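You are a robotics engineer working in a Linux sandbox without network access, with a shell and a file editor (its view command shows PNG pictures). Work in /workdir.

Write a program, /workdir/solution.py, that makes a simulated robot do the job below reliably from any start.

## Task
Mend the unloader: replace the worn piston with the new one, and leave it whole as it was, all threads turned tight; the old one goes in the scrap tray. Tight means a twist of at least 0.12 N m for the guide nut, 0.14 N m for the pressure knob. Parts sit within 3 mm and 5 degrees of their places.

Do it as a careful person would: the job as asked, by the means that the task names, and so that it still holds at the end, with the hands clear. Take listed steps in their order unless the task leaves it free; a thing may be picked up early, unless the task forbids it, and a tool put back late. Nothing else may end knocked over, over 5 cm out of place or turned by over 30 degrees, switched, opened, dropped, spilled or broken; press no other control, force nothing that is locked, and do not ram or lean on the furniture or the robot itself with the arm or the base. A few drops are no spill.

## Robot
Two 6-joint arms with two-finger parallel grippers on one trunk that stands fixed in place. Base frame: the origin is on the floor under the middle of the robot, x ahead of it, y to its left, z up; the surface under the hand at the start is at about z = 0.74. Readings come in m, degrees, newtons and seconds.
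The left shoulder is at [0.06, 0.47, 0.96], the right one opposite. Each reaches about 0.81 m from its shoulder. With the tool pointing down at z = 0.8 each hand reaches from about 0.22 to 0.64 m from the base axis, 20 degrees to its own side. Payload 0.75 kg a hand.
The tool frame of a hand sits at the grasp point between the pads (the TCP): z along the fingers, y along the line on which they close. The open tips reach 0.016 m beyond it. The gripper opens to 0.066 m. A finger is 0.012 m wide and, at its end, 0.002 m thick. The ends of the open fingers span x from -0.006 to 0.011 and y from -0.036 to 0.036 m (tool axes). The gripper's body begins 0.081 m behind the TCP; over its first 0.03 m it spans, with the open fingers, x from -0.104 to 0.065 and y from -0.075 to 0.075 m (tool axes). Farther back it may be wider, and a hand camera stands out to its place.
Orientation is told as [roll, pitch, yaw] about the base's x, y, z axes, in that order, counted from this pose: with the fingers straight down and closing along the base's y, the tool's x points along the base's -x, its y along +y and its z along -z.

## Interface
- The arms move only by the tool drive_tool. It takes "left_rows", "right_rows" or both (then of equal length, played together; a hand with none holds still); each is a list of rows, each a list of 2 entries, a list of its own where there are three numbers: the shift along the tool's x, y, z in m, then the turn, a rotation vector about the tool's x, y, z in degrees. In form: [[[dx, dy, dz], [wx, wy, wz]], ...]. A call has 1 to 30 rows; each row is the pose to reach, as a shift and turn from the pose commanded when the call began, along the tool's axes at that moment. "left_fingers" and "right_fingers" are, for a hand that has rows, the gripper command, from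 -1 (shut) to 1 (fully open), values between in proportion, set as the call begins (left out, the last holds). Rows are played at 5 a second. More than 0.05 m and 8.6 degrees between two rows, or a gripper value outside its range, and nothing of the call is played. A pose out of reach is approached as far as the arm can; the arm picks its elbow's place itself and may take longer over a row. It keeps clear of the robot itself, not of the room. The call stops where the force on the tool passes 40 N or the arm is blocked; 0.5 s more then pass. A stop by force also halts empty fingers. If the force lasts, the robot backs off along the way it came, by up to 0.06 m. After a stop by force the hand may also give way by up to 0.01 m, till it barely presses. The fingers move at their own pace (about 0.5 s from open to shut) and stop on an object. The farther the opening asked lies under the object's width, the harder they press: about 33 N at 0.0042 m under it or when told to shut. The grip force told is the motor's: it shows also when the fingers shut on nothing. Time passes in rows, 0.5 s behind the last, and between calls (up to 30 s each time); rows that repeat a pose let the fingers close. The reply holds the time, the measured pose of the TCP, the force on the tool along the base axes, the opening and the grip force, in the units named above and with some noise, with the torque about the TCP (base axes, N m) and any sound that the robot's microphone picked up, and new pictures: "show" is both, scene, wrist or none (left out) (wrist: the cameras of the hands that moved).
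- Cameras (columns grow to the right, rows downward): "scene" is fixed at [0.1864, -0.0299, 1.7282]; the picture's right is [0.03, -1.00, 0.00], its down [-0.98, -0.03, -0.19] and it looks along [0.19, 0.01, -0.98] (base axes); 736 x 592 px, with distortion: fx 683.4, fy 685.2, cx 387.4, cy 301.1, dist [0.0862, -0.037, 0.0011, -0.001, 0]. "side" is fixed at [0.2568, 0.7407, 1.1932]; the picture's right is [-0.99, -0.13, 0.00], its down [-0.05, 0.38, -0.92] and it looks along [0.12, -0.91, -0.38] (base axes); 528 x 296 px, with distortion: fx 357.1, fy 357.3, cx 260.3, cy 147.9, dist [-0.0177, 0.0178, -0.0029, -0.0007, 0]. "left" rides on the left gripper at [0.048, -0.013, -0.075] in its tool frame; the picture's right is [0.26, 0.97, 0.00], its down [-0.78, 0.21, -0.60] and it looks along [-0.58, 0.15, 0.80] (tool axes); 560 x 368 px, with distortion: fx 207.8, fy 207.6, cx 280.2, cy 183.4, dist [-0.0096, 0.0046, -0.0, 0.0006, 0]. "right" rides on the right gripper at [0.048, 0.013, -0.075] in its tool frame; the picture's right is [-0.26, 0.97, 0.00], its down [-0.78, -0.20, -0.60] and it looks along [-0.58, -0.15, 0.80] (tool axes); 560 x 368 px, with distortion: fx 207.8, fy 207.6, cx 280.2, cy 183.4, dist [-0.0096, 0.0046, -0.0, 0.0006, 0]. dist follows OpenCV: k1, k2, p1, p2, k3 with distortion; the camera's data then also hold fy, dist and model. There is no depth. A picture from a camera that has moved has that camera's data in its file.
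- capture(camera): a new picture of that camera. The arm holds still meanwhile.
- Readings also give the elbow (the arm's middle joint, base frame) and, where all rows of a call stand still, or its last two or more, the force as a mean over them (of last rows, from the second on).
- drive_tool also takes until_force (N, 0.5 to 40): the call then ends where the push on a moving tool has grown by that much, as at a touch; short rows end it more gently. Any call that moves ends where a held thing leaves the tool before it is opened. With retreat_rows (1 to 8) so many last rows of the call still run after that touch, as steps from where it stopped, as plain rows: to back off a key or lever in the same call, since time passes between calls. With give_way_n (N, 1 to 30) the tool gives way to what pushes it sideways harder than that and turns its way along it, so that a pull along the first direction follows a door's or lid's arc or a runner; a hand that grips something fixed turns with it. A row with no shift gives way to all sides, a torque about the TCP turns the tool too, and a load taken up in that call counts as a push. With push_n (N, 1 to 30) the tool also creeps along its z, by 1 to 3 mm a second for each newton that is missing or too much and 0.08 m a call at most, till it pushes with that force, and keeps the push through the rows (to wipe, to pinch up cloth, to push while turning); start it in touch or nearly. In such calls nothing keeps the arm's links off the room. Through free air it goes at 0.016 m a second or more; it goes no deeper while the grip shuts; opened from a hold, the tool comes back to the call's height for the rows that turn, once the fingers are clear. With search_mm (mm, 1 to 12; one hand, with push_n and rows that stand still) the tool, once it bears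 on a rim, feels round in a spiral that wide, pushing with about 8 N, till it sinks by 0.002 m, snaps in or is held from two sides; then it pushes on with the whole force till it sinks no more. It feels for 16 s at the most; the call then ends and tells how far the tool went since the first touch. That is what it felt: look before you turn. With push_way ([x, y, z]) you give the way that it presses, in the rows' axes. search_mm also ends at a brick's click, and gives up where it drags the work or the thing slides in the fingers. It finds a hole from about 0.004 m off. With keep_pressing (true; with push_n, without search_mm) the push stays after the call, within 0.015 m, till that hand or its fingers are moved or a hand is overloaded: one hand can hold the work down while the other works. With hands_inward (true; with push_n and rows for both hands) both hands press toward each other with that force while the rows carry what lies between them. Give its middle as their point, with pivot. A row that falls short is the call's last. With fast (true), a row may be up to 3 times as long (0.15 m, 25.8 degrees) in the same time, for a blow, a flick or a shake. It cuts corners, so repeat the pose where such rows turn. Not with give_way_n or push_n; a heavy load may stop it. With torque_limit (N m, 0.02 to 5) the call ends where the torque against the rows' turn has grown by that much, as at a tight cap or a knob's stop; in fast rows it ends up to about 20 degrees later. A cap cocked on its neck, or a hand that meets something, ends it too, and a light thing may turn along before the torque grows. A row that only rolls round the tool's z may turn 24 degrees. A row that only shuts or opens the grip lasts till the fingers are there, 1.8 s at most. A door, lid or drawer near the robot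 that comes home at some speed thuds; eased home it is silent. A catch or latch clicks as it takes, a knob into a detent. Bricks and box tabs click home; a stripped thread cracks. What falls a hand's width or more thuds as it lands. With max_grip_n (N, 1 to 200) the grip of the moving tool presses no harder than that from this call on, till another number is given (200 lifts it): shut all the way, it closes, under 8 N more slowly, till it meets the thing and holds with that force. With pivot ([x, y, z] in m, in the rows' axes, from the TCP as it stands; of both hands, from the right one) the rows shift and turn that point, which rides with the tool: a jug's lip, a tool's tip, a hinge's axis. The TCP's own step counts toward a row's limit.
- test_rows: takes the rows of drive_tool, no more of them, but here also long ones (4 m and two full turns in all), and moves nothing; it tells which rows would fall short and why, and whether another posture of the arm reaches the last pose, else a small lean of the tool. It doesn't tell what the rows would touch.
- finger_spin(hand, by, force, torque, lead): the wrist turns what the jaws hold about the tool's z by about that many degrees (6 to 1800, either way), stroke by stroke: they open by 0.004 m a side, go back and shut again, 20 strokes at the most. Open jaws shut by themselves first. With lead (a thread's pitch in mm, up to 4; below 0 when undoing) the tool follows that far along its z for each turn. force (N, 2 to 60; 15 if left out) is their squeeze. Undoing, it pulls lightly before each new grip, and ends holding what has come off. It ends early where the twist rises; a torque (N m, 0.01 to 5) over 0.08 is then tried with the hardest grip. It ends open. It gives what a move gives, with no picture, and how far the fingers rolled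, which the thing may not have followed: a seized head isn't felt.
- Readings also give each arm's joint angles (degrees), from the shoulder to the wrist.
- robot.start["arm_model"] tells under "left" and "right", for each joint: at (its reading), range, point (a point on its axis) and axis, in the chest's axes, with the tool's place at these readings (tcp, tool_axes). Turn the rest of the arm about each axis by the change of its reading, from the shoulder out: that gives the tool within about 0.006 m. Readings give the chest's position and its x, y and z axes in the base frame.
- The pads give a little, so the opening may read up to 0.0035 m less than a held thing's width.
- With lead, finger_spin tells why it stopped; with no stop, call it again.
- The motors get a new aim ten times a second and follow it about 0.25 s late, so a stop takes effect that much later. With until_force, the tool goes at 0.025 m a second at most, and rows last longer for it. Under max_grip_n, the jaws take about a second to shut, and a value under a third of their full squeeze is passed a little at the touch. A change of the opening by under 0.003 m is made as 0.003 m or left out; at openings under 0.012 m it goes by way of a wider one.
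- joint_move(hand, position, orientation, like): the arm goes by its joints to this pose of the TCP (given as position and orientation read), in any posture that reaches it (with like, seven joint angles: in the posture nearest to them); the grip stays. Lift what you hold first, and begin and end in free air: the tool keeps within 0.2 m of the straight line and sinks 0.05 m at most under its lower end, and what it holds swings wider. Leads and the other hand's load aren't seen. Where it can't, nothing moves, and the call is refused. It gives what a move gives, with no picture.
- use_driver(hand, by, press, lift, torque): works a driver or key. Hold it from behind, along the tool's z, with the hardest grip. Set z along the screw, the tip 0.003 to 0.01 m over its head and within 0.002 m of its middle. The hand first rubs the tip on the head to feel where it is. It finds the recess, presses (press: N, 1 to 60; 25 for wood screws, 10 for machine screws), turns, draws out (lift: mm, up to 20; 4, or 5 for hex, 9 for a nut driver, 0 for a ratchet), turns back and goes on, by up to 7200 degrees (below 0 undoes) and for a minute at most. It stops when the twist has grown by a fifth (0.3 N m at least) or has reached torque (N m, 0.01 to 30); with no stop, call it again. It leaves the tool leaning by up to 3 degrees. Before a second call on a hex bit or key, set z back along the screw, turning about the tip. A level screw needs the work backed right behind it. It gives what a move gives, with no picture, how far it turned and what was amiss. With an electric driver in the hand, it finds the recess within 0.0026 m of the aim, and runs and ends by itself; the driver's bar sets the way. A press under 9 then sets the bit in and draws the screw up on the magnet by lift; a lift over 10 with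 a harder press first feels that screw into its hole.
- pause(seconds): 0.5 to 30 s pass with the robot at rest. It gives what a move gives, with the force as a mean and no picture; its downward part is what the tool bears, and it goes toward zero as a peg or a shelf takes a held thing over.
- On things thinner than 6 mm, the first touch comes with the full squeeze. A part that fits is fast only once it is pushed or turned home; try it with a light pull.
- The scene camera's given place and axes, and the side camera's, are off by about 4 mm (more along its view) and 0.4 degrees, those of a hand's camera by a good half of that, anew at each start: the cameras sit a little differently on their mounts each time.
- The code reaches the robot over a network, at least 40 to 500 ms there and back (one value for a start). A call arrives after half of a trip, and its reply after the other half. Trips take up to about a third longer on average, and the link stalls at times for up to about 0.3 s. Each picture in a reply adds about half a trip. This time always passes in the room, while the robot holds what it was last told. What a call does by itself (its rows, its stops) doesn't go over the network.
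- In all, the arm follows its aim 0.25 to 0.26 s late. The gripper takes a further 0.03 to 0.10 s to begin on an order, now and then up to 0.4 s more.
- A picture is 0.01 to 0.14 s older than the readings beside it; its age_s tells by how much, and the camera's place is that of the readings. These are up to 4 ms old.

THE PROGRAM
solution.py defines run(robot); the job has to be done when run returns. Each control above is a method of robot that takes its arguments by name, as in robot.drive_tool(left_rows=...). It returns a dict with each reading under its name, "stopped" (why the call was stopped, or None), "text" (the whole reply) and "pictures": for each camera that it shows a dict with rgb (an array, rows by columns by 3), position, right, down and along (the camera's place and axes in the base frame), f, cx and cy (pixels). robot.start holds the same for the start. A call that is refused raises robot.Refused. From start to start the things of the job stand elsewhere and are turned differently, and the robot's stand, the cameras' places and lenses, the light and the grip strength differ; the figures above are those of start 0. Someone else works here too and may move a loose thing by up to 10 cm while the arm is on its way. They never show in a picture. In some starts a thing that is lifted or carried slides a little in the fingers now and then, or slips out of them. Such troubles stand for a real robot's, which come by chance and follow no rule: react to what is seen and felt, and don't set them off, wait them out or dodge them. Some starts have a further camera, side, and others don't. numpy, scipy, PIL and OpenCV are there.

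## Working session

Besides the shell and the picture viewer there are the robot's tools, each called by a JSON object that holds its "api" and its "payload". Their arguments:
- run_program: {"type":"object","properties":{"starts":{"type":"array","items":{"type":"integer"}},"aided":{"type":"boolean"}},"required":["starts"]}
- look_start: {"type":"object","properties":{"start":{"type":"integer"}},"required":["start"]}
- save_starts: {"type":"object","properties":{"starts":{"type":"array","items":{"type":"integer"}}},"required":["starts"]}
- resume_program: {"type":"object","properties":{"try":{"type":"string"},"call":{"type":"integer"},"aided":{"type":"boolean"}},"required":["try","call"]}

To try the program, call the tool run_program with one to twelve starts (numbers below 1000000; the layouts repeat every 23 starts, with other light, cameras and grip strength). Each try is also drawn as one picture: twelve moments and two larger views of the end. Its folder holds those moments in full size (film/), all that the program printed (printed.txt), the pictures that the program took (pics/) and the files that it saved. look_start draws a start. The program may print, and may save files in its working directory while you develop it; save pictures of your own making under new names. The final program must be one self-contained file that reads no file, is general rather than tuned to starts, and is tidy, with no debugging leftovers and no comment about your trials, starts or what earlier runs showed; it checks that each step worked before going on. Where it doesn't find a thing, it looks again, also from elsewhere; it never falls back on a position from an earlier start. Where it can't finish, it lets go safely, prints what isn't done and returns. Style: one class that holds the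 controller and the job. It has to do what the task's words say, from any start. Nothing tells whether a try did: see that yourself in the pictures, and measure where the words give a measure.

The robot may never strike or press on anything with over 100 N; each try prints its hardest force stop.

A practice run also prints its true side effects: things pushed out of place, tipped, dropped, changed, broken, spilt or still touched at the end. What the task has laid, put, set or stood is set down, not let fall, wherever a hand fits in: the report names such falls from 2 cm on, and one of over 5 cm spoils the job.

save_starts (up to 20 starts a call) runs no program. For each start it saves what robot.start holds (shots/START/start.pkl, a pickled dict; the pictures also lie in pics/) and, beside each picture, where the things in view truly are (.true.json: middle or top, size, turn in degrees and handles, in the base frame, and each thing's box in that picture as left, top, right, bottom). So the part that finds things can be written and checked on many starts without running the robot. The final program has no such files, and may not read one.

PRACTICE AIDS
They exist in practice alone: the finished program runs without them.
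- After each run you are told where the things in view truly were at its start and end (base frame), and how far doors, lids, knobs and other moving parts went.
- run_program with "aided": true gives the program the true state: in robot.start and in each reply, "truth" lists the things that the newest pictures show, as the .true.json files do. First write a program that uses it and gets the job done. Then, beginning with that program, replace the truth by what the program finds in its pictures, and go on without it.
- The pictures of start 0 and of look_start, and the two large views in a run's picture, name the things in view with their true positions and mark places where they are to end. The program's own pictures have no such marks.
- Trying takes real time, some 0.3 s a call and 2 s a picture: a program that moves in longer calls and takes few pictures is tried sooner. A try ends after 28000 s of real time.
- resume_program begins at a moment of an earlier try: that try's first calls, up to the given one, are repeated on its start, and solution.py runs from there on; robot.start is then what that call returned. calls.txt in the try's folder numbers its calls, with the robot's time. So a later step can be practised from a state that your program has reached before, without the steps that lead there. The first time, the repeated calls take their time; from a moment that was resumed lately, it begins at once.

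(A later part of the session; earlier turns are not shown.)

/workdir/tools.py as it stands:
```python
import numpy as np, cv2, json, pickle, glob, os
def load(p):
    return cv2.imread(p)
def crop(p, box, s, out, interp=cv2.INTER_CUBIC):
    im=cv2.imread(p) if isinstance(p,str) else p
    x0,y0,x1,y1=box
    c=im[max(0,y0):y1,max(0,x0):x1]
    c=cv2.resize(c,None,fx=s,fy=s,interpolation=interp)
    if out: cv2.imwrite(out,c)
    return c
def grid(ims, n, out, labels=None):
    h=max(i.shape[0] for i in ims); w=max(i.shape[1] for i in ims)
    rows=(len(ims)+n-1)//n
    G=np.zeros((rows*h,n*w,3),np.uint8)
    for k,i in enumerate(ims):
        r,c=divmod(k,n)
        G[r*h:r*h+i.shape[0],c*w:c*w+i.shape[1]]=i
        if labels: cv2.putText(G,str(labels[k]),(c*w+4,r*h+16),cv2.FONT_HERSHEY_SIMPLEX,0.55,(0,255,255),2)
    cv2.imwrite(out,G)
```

View /workdir/v/a.png

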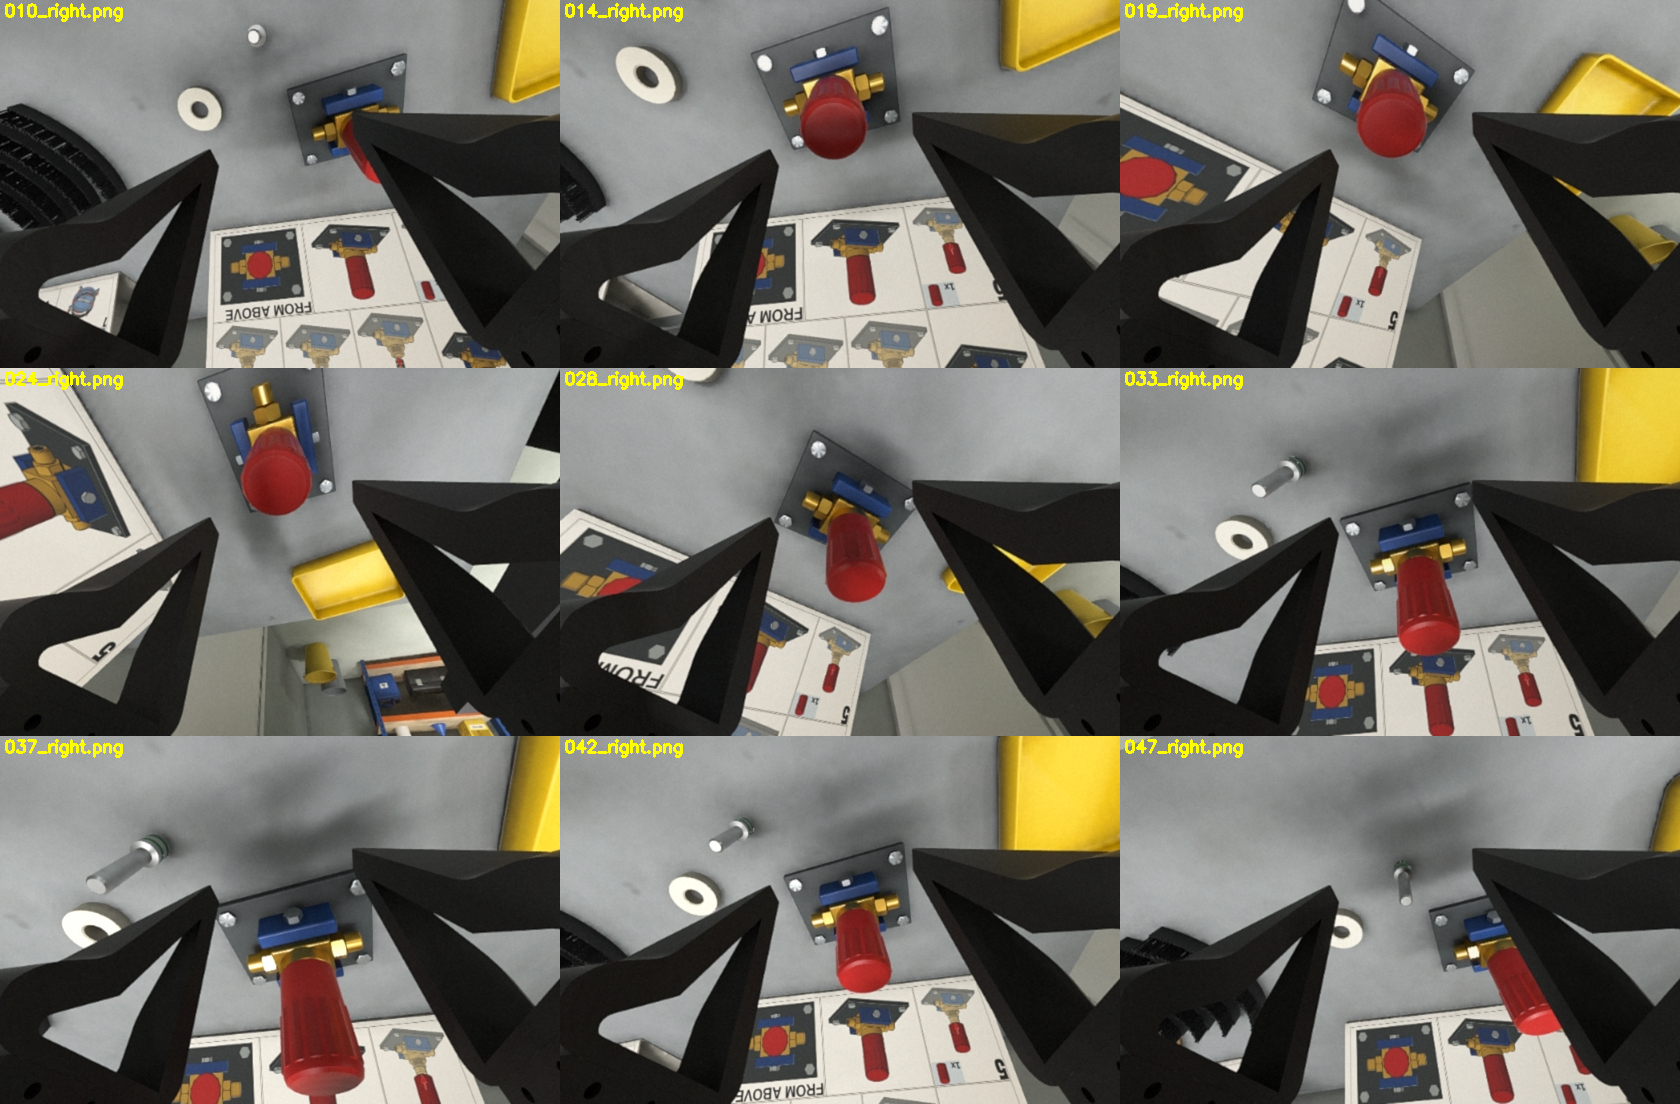

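```bash
cd /workdir; cat >> tools.py <<'E'
from scipy.spatial.transform import Rotation as Rot
np.set_printoptions(precision=4,suppress=True,linewidth=200)
R0=np.diag([-1.,1,-1])
class Cam:
    def __init__(s,p):
        s.p=np.array(p['position'],float); R=np.array([p['right'],p['down'],p['along']],float).T
        u,_,v=np.linalg.svd(R); s.R=u@v
        s.K=np.array([[p['f'],0,p['cx']],[0,p.get('fy',p['f']),p['cy']],[0,0,1.]]); s.d=np.array(p.get('dist',[0]*5),float)
        s.rgb=p.get('rgb')
    def proj(s,X):
        X=(np.asarray(X,float).reshape(-1,3)-s.p)@s.R
        return cv2.projectPoints(X,np.zeros(3),np.zeros(3),s.K,s.d)[0][:,0]
    def ray(s,uv):
        n=cv2.undistortPoints(np.asarray(uv,float).reshape(-1,1,2),s.K,s.d)[:,0]
        return np.c_[n,np.ones(len(n))]@s.R.T
    def at(s,uv,z):
        r=s.ray(uv); return s.p+r*((z-s.p[2])/r[:,2])[:,None]
    def ortho(s,c,z,half,res=0.0004):
        g=np.arange(-half,half,res); Y,X=np.meshgrid(-g,-g)
        P=np.stack([X+c[0],Y+c[1],np.full_like(X,z)],-1)
        uv=s.proj(P).reshape(len(g),len(g),2).astype(np.float32)
        return cv2.remap(s.rgb,uv[...,0],uv[...,1],cv2.INTER_CUBIC)
def start(i): return pickle.load(open(f'/workdir/shots/{i}/start.pkl','rb'))
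def truth(i):
    T={}
    for f in glob.glob(f'/workdir/shots/{i}/pics/*.true.json'):
        for t in json.load(open(f))['things']:
            if 'centre' in t: T[t['name']]=t
    return T
def pic(f):
    p=json.load(open(f[:-4]+'.json')); p['rgb']=cv2.imread(f)[...,::-1].copy(); return p
E
python3 -c "
from tools import *
acc=[];
for i in range(40):
    if i in (2,9,13): continue
    c=Cam(start(i)['pictures']['scene']); k=truth(i)['pressure knob']['centre']
    o=c.ortho(k,0.748,0.09,0.0003).astype(np.float32)
    g=o.mean(2); 
    if acc:
        sh,_=cv2.phaseCorrelate(acc[0].mean(2),g,cv2.createHanningWindow(g.shape,cv2.CV_32F))
        r=cv2.matchTemplate(g,acc[0].mean(2)[60:-60,60:-60],cv2.TM_CCOEFF_NORMED); y,x=np.unravel_index(r.argmax(),r.shape)
        print(i,(x-60)*.3,(y-60)*.3,r.max())
        o=cv2.warpAffine(o,np.float32([[1,0,60-x],[0,1,60-y]]),g.shape)
    acc.append(o)
m=np.median(acc,0).astype(np.uint8)
cv2.imwrite('v/a.png',cv2.resize(m[...,::-1],None,fx=2,fy=2))
crop('runs/003_start0/pics/037_right.png',(180,100,420,368),5,'v/b.png')
crop('runs/003_start0/pics/014_right.png',(170,0,370,180),6,'v/c.png')
"
```

```text
1 14.399999999999999 1.5 0.19554299
3 6.8999999999999995 -0.6 0.27626008
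4 15.6 7.5 0.22541316
5 6.6 -3.5999999999999996 0.27120274
6 9.9 5.3999999999999995 0.107411176
7 1.5 1.2 0.3166595
8 14.1 3.3 0.10949483
10 -2.4 -4.2 0.16367012
11 12.0 5.3999999999999995 0.23212853
12 0.0 4.8 0.3107771
14 2.4 10.2 0.24768648
15 18.0 7.199999999999999 0.28111255
16 2.1 -1.2 0.31147137
17 8.1 7.199999999999999 0.2111327
18 14.399999999999999 8.4 0.26870444
19 10.799999999999999 3.5999999999999996 0.24046129
20 -1.2 1.2 -0.022239052
21 1.5 11.7 0.2597475
22 5.7 -3.0 0.24600959
23 7.5 7.8 0.0820017
24 0.8999999999999999 7.5 0.1974711
25 0.8999999999999999 0.8999999999999999 0.27766737
26 3.0 13.5 0.12863144
27 9.9 -5.7 0.3360663
28 6.6 8.1 -0.014171652
29 1.7999999999999998 -5.3999999999999995 0.23240869
30 3.3 7.8 0.14781585
31 -18.0 -15.299999999999999 -0.18280427
32 2.6999999999999997 3.3 0.29286468
33 11.1 -14.399999999999999 -0.09326122
34 10.2 1.2 0.2613386
35 13.2 3.3 0.29567993
36 3.5999999999999996 12.6 -0.05177094
37 11.7 3.3 0.19391818
38 8.1 7.8 0.22886871
39 -1.5 6.0 0.31505516
```

View /workdir/v/a.png

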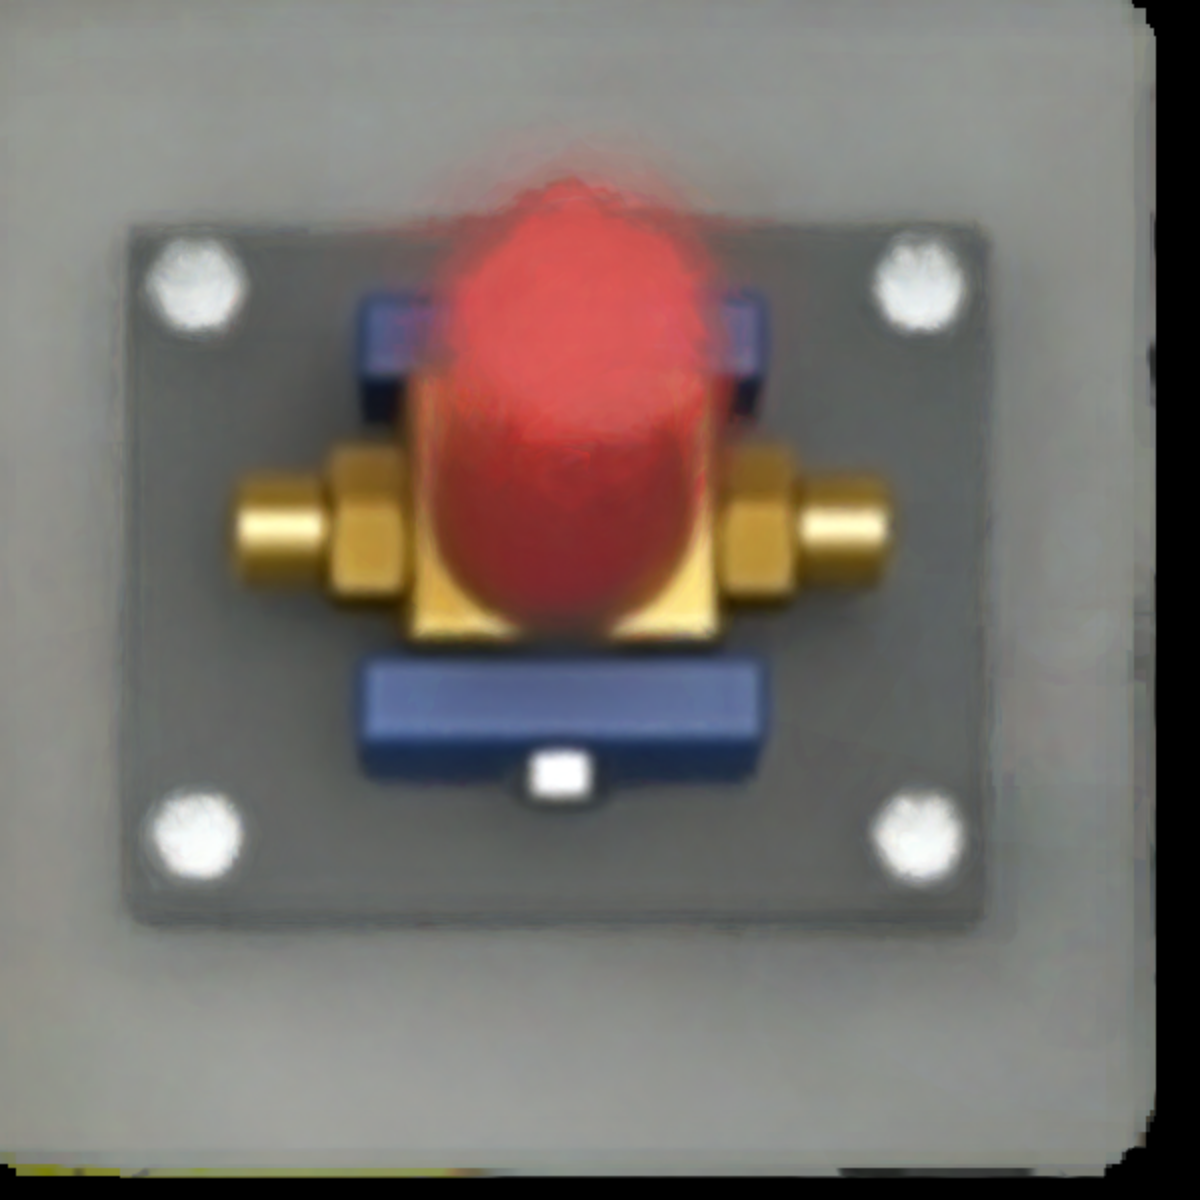

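View /workdir/v/b.png

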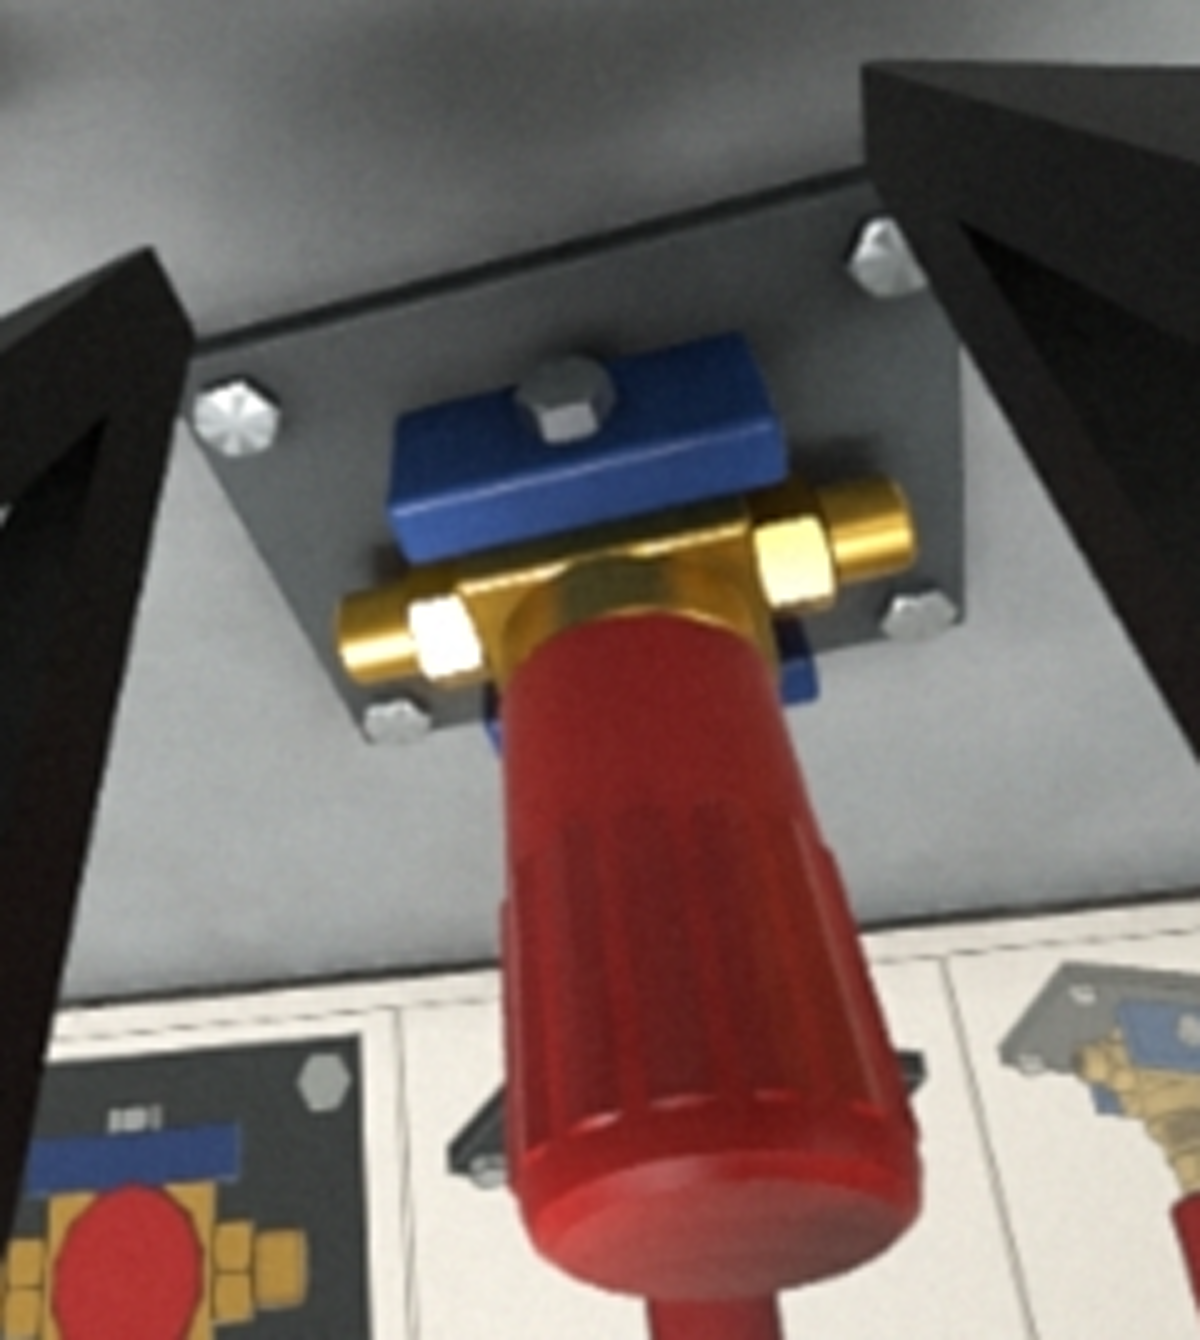

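View /workdir/v/c.png

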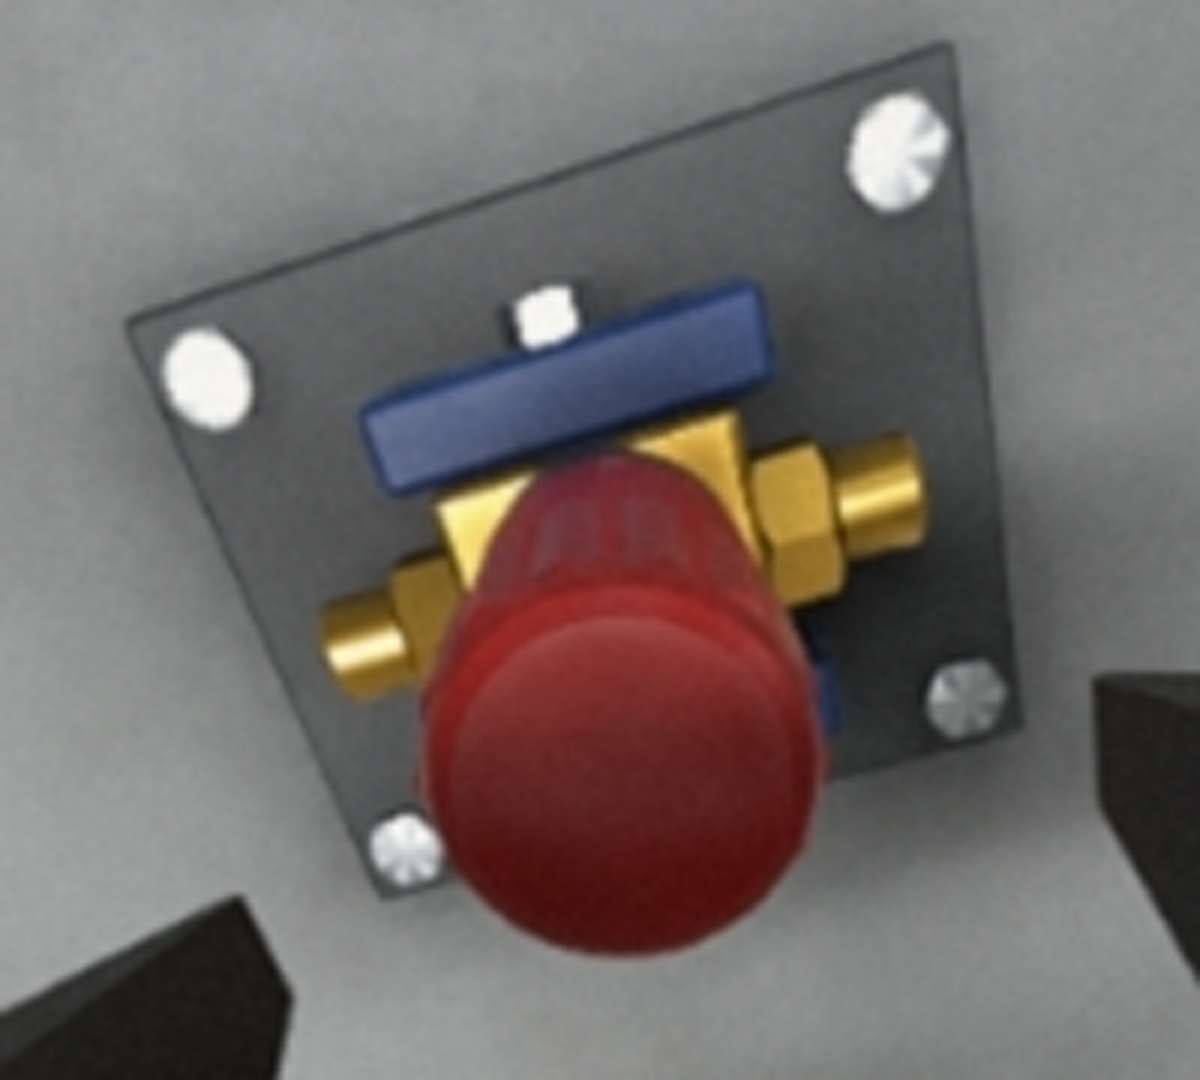

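```bash
cd /workdir; python3 -c "
from tools import *
p=pic('runs/003_start0/pics/014_right.png'); c=Cam(p)
uv=np.array([[127,322],[950,42],[1022,728],[385,898],[208,380],[897,152],[965,698],[407,850]])/6+[170-.42,-.42]
k=np.array([.44,-.07,.74])
X=k+np.array([[-.051,-.064,.006],[-.051,.064,.006],[.051,.064,.006],[.051,-.064,.006],[-.041,-.054,.010],[-.041,.054,.010],[.041,.054,.010],[.041,-.054,.010]])
print(c.proj(X)-uv)
ok,r,t=cv2.solvePnP(X,uv,c.K,c.d,cv2.Rodrigues(c.R.T)[0],(-c.R.T@c.p).reshape(3,1),True)
R=cv2.Rodrigues(r)[0].T; P=-R@t[:,0]
dR=R@c.R.T
print(P-c.p, Rot.from_matrix(dR).as_rotvec(degrees=True))
tcp=np.array([0.4399, -0.0692, 0.9013]); print(P+dR@(tcp-c.p)-tcp)
c.p=P;c.R=R; print(c.proj(X)-uv); print(c.at([170+618/6,780/6],0.857))
"
```

```text
[[10.5888 -2.185 ]
 [10.9513 -0.8557]
 [ 7.207  -0.7241]
 [ 6.8213 -3.0307]
 [10.3554 -2.6361]
 [10.1945 -1.1546]
 [ 7.7155 -0.8737]
 [ 7.5347 -2.9492]]
[ 0.0021  0.0019 -0.0022] [ 1.7951  0.1997 -0.4602]
[ 0.0017  0.0038 -0.0027]
[[-0.1091  0.3737]
 [ 0.1192  0.1321]
 [-0.1001  0.0012]
 [-0.3792 -0.0469]
 [ 0.1351 -0.1737]
 [-0.0865 -0.1736]
 [ 0.2455 -0.0038]
 [ 0.1272 -0.1509]]
[[ 0.4388 -0.0688  0.857 ]]
```

```bash
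cd /workdir; cat > trk.py <<'E'
import numpy as np, cv2
from types import SimpleNamespace as NS
from scipy.spatial import ConvexHull
from scipy.spatial.transform import Rotation as Rot
from scipy.ndimage import map_coordinates, gaussian_filter1d

def frame(p=(0,0,0),R=None):
    T=np.eye(4); T[:3,3]=p
    if R is not None: T[:3,:3]=R
    return T
def rot(v): return Rot.from_rotvec(v).as_matrix()
def xf(T,X): return np.asarray(X)@T[:3,:3].T+T[:3,3]
def solid(V,tone,use=True):
    V=np.asarray(V,float); h=ConvexHull(V)
    planes,idx=np.unique(np.round(h.equations,7)+0.0,axis=0,return_inverse=True)
    E=[]
    for s,(tri,nb) in enumerate(zip(h.simplices,h.neighbors)):
        for k in range(3):
            if nb[k]>s and idx[s]!=idx[nb[k]]: E.append((tri[(k+1)%3],tri[(k+2)%3],idx[s],idx[nb[k]]))
    return NS(V=V,P=planes,E=np.array(E),tone=tone,use=use)
def box(x0,x1,y0,y1,z0,z1,tone,use=True,bev=0):
    if not bev: return solid([[x,y,z] for x in (x0,x1) for y in (y0,y1) for z in (z0,z1)],tone,use)
    V=[]
    for k in range(3):
        b=np.full(3,bev); b[k]=0
        V+=[[x,y,z] for x in (x0+b[0],x1-b[0]) for y in (y0+b[1],y1-b[1]) for z in (z0+b[2],z1-b[2])]
    return solid(V,tone,use)
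def lathe(prof,tone,use=True,n=32,T=None):
    a=np.arange(n)*2*np.pi/n
    V=np.concatenate([np.c_[r*np.cos(a),r*np.sin(a),np.full(n,z)] for r,z in prof])
    return solid(V if T is None else xf(T,V),tone,use)
def moved(s,T):
    n=s.P[:,:3]@T[:3,:3].T
    return NS(V=xf(T,s.V),P=np.c_[n,s.P[:,3]-n@T[:3,3]],E=s.E,tone=s.tone,use=s.use)
def view(p):
    R=np.array([p['right'],p['down'],p['along']],float).T; u,_,v=np.linalg.svd(R)
    rgb=p['rgb'].astype(np.float32)
    lum=rgb.mean(2); mid=(lum>60)&(lum<235)&(np.ptp(rgb,axis=2)<0.3*lum)
    grey=np.median(rgb[mid]/lum[mid][:,None],0); level=np.median(lum[mid])
    c=rgb/grey/level; r,g,b=c[...,0],c[...,1],c[...,2]
    tones=dict(dark=-c.mean(2),light=c.mean(2),blue=2*(b-r),red=1.5*(r-2*g+b).clip(0)*1.0,brass=1.5*(g-b))
    return NS(T=frame(p['position'],u@v),K=np.array([[p['f'],0,p['cx']],[0,p.get('fy',p['f']),p['cy']],[0,0,1.]]),d=np.array(p.get('dist',[0]*5),float),rgb=p['rgb'],c=c,tones=tones)
def project(v,X):
    x,y=X[:,0]/X[:,2],X[:,1]/X[:,2]; k1,k2,p1,p2,k3=v.d; q=np.minimum(x*x+y*y,4); s=1+q*(k1+q*(k2+q*k3))
    return np.c_[(x*s+2*p1*x*y+p2*(q+2*x*x))*v.K[0,0]+v.K[0,2],(y*s+p1*(q+2*y*y)+2*p2*x*y)*v.K[1,1]+v.K[1,2]]
def rays(v,uv):
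    n=cv2.undistortPoints(np.asarray(uv,float).reshape(-1,1,2),v.K,v.d)[:,0]
    return np.c_[n,np.ones(len(n))]
def first_hit(solids,D):
    best=np.full(len(D),np.inf); who=np.full(len(D),-1)
    for i,s in enumerate(solids):
        den=D@s.P[:,:3].T; den[np.abs(den)<1e-12]=1e-12; t=-s.P[:,3]/den
        a=np.where(den<0,t,0).max(1); b=np.where(den>0,t,np.inf).min(1)
        hit=(a<b)&(a<best); best[hit]=a[hit]; who[hit]=i
    return who
def outline(v,solids,step=2.0,gap=2.0):
    """solids in camera frame -> samples (solid idx, edge idx, t), X, uv, normal"""
    out=[]
    for i,s in enumerate(solids):
        if not s.use or s.V[:,2].min()<0.005: continue
        front=s.P[:,3]>0; ei=np.nonzero(front[s.E[:,2]]!=front[s.E[:,3]])[0]
        A,B=s.V[s.E[ei,0]],s.V[s.E[ei,1]]; L=np.linalg.norm(project(v,A)-project(v,B),axis=1).clip(1e-6,900)
        cum=np.cumsum(L); at=np.arange(step/2,cum[-1],step); k=np.searchsorted(cum,at); t=1-(cum[k]-at)/L[k]
        X=A[k]+(B[k]-A[k])*t[:,None]; uv=project(v,X); tg=project(v,X+1e-3*(B[k]-A[k]))-uv
        n=np.c_[tg[:,1],-tg[:,0]]; n/=np.linalg.norm(n,axis=1)[:,None]+1e-15
        n*=np.sign(np.sum(n*(uv-project(v,s.V.mean(0)[None])),1))[:,None]
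        out.append(np.c_[np.full(len(k),i),ei[k],t,X,uv,n])
    o=np.concatenate(out) if out else np.zeros((0,10)); h,w=v.rgb.shape[:2]
    o=o[(o[:,6]>3)&(o[:,6]<w-4)&(o[:,7]>3)&(o[:,7]<h-4)]
    if not len(o): return o
    tone=np.array([s.tone for s in solids]+['table']); own=tone[o[:,0].astype(int)]
    a=first_hit(solids,rays(v,o[:,6:8]-gap*o[:,8:10])); b=first_hit(solids,rays(v,o[:,6:8]+gap*o[:,8:10]))
    ok=(a==o[:,0])&(tone[b]!=own)&((own!='dark')|(b<0))&(tone[b]!='finger')
    return o[ok]
def seek(v,solids,o,reach):
    s=np.arange(-reach-2,reach+2.01,0.5); P=o[:,None,6:8]+s[None,:,None]*o[:,None,8:10]
    prof=np.zeros(P.shape[:2]); own=np.array([solids[int(i)].tone for i in o[:,0]])
    for t in set(own):
        m=own==t; prof[m]=map_coordinates(v.tones[t],[P[m][...,1],P[m][...,0]],order=1,mode='nearest')
    g=-gaussian_filter1d(prof,1.4,axis=1,order=1,mode='nearest')*2
    k=(np.minimum(g,0.08)+0.2*g)[:,4:-4]*np.exp(-0.5*(s[4:-4]/reach)**2)
    peak=(g[:,4:-4]>=g[:,3:-5])&(g[:,4:-4]>=g[:,5:-3])
    k=np.where(peak,k,-1).argmax(1)+4; r=np.arange(len(o)); a,b,c=g[r,k-1],g[r,k],g[r,k+1]
    d=s[k]+0.25*(a-c)/np.minimum(a-2*b+c,-1e-9)
    return d,np.where(peak[r,k-4],np.clip((b-0.015)/0.05,0,1),0)
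def fit(v,model,T,fixed=(),sig=(0.02,0.15),reaches=(10,6,4,2.5,2,2),pivot=None):
    """T: model->camera"""
    T0=T.copy(); x=np.zeros(6); c=T[:3,3] if pivot is None else pivot
    def at(x): return frame(c+x[:3],rot(x[3:]))@frame(-c)@T0
    pri=np.diag(1/np.r_[np.broadcast_to(sig[0],3),np.broadcast_to(sig[1],3)]**2)
    for reach in reaches:
        T=at(x); S=[moved(s,T) for s in model]+list(fixed); o=outline(v,S)
        o=o[o[:,0]<len(model)]
        if len(o)<8: return T,None
        d,w0=seek(v,S,o,reach); X=xf(np.linalg.inv(T),o[:,3:6]); goal=o[:,6:8]+d[:,None]*o[:,8:10]
        res=lambda x:np.sum((project(v,xf(at(x),X))-goal)*o[:,8:10],1)
        for it in range(5):
            r=res(x); J=np.stack([(res(x+1e-6*e)-r)/1e-6 for e in np.eye(6)],1)
            w=w0/(1+(r/(reach/4))**2)**2/4
            H=J.T@(J*w[:,None])+pri; x=x-np.linalg.solve(H,J.T@(w*r)+pri@x)
    r=res(x); good=(np.abs(r)<1)&(w0>0.3)
    return at(x),NS(o=o,goal=goal,r=r,w=w,good=good,cov=np.linalg.inv(H),share=good.mean(),n=good.sum(),S=S)
def draw(v,info,s=4,pad=15):
    o=info.o; lo=np.maximum(o[:,6:8].min(0)-pad,0).astype(int); hi=(o[:,6:8].max(0)+pad).astype(int)
    im=cv2.resize(v.rgb[lo[1]:hi[1],lo[0]:hi[0],::-1],None,fx=s,fy=s,interpolation=cv2.INTER_CUBIC)
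    for p,g,ok in zip(o[:,6:8],info.goal,info.good):
        a=((p-lo+.5)*s-.5).round().astype(int); b=((g-lo+.5)*s-.5).round().astype(int)
        if not ok: cv2.line(im,tuple(a),tuple(b),(255,0,255),1)
        cv2.circle(im,tuple(a),1,(0,255,0) if ok else (0,0,255),-1)
    return im
E
cat > t1.py <<'E'
from tools import *
from trk import *
from scipy.optimize import least_squares
G=dict(px=.051,py=.064,ph=.006,jx0=.021,jx1=.033,jy=.029,jh=.030,bx=.021,by=.0225,bh=.038,kr=.0205,kr0=.0195,kz=.118,kc=.003,kz1=.080)
def valve(g):
    g=NS(**g); Ty=frame((0,0,.022),rot([np.pi/2,0,0]))
    return [box(-g.px,g.px,-g.py,g.py,0,g.ph,'dark'),box(g.jx0,g.jx1,-g.jy,g.jy,g.ph,g.jh,'blue'),box(-g.jx1,-g.jx0,-g.jy,g.jy,g.ph,g.jh,'blue'),
      box(-g.bx,g.bx,-g.by,g.by,g.ph,g.bh,'brass'),lathe([(.012,-.035),(.012,.035)],'brass',False,6,Ty),lathe([(.008,-.048),(.008,.048)],'brass',False,12,Ty),
      lathe([(.02,.03),(.02,.052)],'brass',False),box(-.039,.039,-.007,.007,.011,.025,'light',False),
      lathe([(g.kr0,.052),(g.kr0,g.kz1)],'red',False),lathe([(g.kr,g.kz1),(g.kr,g.kz-g.kc),(g.kr-g.kc,g.kz)],'red')]
def fingers(Ttc,op=.066):
    out=[]
    for s in (1,-1):
        V=[[x,s*(op/2+y),z] for x,y,z in [(.012,-.001,.017),(-.006,-.001,.017),(.012,.004,.017),(-.006,.004,.017),(.03,0,-.05),(-.03,0,-.05),(.03,.02,-.05),(-.03,.02,-.05)]]
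        out.append(moved(solid(V,'finger',False),Ttc))
    return out
if __name__=='__main__':
  log=pickle.load(open('runs/003_start0/log.pkl','rb'))
  W=frame((.44,-.07,.74)); ims=[]; data=[]
  for r,st in log[1:-1]:
    v=view(r['pictures']['right']); Tt=frame(st['right_position'],Rot.from_euler('xyz',st['right_orientation'],degrees=True).as_matrix()@R0)
    dR=rot(np.radians([1.8,.2,-.46])); Tc=frame(v.T[:3,3]+[.002,.002,-.002],dR@v.T[:3,:3])
    F=fingers(np.linalg.inv(v.T)@Tt)
    T,info=fit(v,valve(G),np.linalg.inv(Tc)@W,F)
    Tc=W@np.linalg.inv(T); E=Tc@np.linalg.inv(v.T)
    print(Tt[:3,3],(xf(E,Tt[:3,3])-Tt[:3,3])*1000,Rot.from_matrix(E[:3,:3]).as_rotvec(degrees=True),info.n,round(info.share,2))
    ims.append(draw(v,info,3))
  grid(ims[:8],4,'v/a.png')
E
python3 t1.py
```

```text
[ 0.3801 -0.1485  0.9207] [ 1.8061  1.3793 -8.8253] [ 3.2207 -0.7022 -0.4554] 174 0.69
[ 0.4399 -0.0692  0.9013] [ 4.962   0.0631 -5.672 ] [ 3.1278  1.1237 -0.3234] 265 0.66
[ 0.4394 -0.0702  0.8975] [ 5.3987  6.9109 -5.2319] [ 2.1768  1.2771 -0.5083] 279 0.66
[ 0.4411 -0.07    0.9012] [-0.1037 12.2212 -4.7917] [ 1.2225  0.4523 -0.7309] 286 0.72
[ 0.3992 -0.1104  0.8799] [ 6.2584  8.4554 -2.5473] [ 1.8099  1.6031 -0.766 ] 227 0.66
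[ 0.3591 -0.0697  0.8575] [5.762  3.1924 0.2572] [ 2.4448  2.2308 -0.6976] 250 0.72
[ 0.3589 -0.072   0.8173] [4.5691 3.5811 2.4567] [ 2.2869  3.0656 -0.8385] 239 0.63
[ 0.3592 -0.0699  0.8809] [ 6.901   2.8497 -0.3806] [ 2.3421  2.2298 -0.6042] 244 0.74
[ 0.3007 -0.1499  0.8608] [ 4.6496  5.6227 -7.7028] [ 1.9815 -0.3151 -0.9999] 111 0.73
[ 0.3331 -0.1491  0.8404] [ 4.2831  5.4084 -7.8363] [ 1.7833 -0.6707 -0.9681] 104 0.76
```

View /workdir/v/a.png

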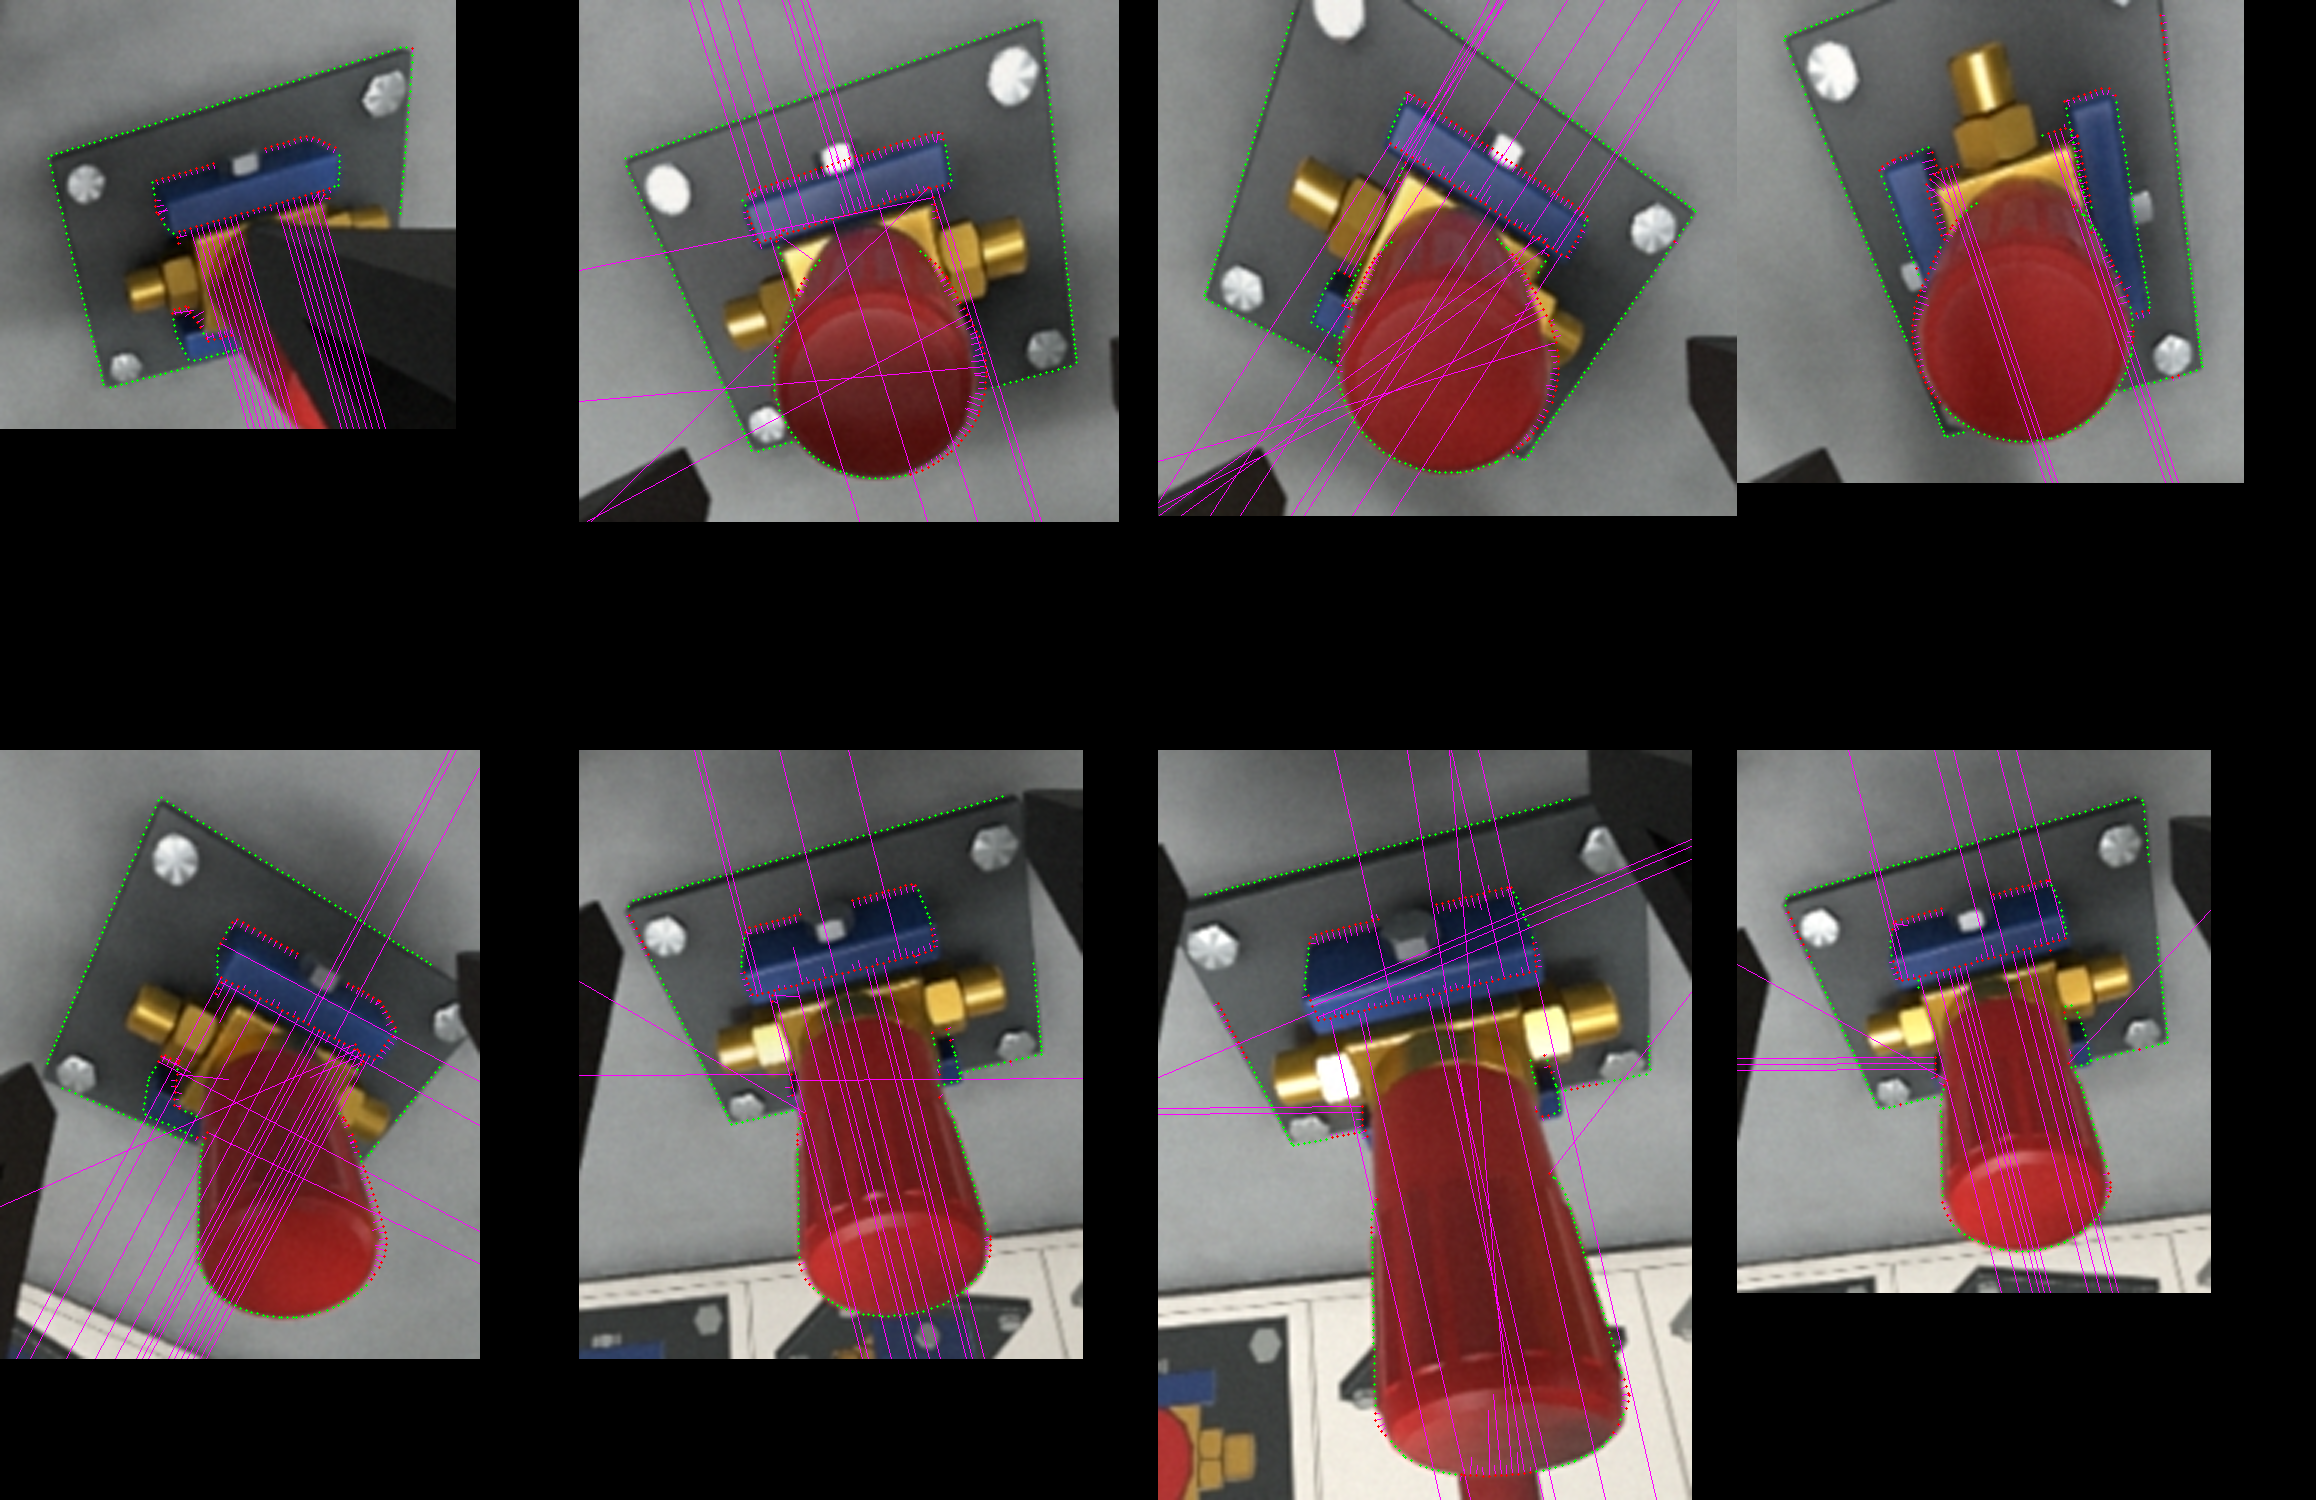

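```bash
cd /workdir; cat > solution.py <<'E'
import numpy as np, pickle, os, sys, json
from scipy.spatial.transform import Rotation as Rot
R0=np.diag([-1.,1,-1])
def run(robot):
    st={'r':robot.start}; log=[('start',{},robot.start)]
    def call(name,**k):
        r=getattr(robot,name)(**k); log.append((name,k,r))
        if 'left_position' in r: st['r']=r
        return r
    def pose(h):
        r=st['r']; return np.array(r[h+'_position']), Rot.from_euler('xyz',r[h+'_orientation'],degrees=True).as_matrix()@R0
    def go(h,p,rpy,**k):
        p0,Ra=pose(h); Rb=(Rot.from_euler('xyz',rpy,degrees=True).as_matrix() if np.ndim(rpy)==1 else rpy)@R0
        d=Ra.T@(np.array(p)-p0); w=Rot.from_matrix(Ra.T@Rb).as_rotvec(degrees=True)
        n=int(max(1,np.ceil(np.linalg.norm(d)/0.02),np.ceil(np.linalg.norm(w)/7)))
        rows=[[list(d*(i+1)/n),list(w*(i+1)/n)] for i in range(n)]
        r=call('drive_tool',**{h+'_rows':rows},**k)
        print(h,np.round(p,3),'->',r[h+'_position'],r[h+'_orientation'],r[h+'_wrist_force'],r['stopped'],r['time'])
        return r
    def shot(h,**k):
        return call('drive_tool',**{h+'_rows':[[[0,0,0],[0,0,0]]]*3},show='wrist',**k)
    k=np.array([t for t in robot.start['truth'] if t['name']=='pressure knob'][0]['centre']); k[2]=0
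    h='right' if k[1]<0 else 'left'; s=1 if h=='right' else -1
    go('left',[0.25,0.35,1.0],[0,0,0]); go('right',[0.25,-0.35,1.0],[0,0,0])
    call('capture',camera='scene')
    go(h,[0.25,-s*0.1,0.95],[0,0,0]); go(h,[0.25,-s*0.1,0.80],[0,0,0])
    for f in (1,0.5,0,-0.5,-0.75,-1,1):
        shot(h,**{h+'_fingers':f}); shot(h)
    go(h,[0.25,-s*0.1,0.92],[0,0,0])
    rng=np.random.default_rng(int(k[1]*1000)+500)
    try:
      for yaw in (0,40,80,120,150,100,50,0,-30):
        a=np.radians(yaw*s); fw=np.array([np.cos(a),np.sin(a),0])
        for back,z,tilt in ((0,0.89,0),(0.04,0.90,0),(0.07,0.89,-12),(0.02,0.885,8)):
            R=Rot.from_euler('z',a).as_matrix()@Rot.from_euler('xy',[rng.normal()*3,tilt],degrees=True).as_matrix()
            p=k-fw*back+[rng.normal()*0.005,rng.normal()*0.005,z]
            go(h,p,R); shot(h)
      go(h,k+[0,-s*.03,0.90],[0,0,0])
      for p,o in (([-.08,0,.9],[0,0,0]),([-.08,0,.82],[0,0,0]),([-.12,0,.80],[0,-20,0]),([-.16,0,.80],[0,-35,0]),([-.16,0,.90],[0,0,0]),([-.1,-s*.1,.90],[0,0,45*s]),([-.1,-s*.1,.86],[0,0,45*s]),([-.1,-s*.1,.95],[0,0,45*s])):
            go(h,k+p,o); shot(h)
    finally: pickle.dump(log,open('log.pkl','wb'))
E
```

```text
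(no output)
```

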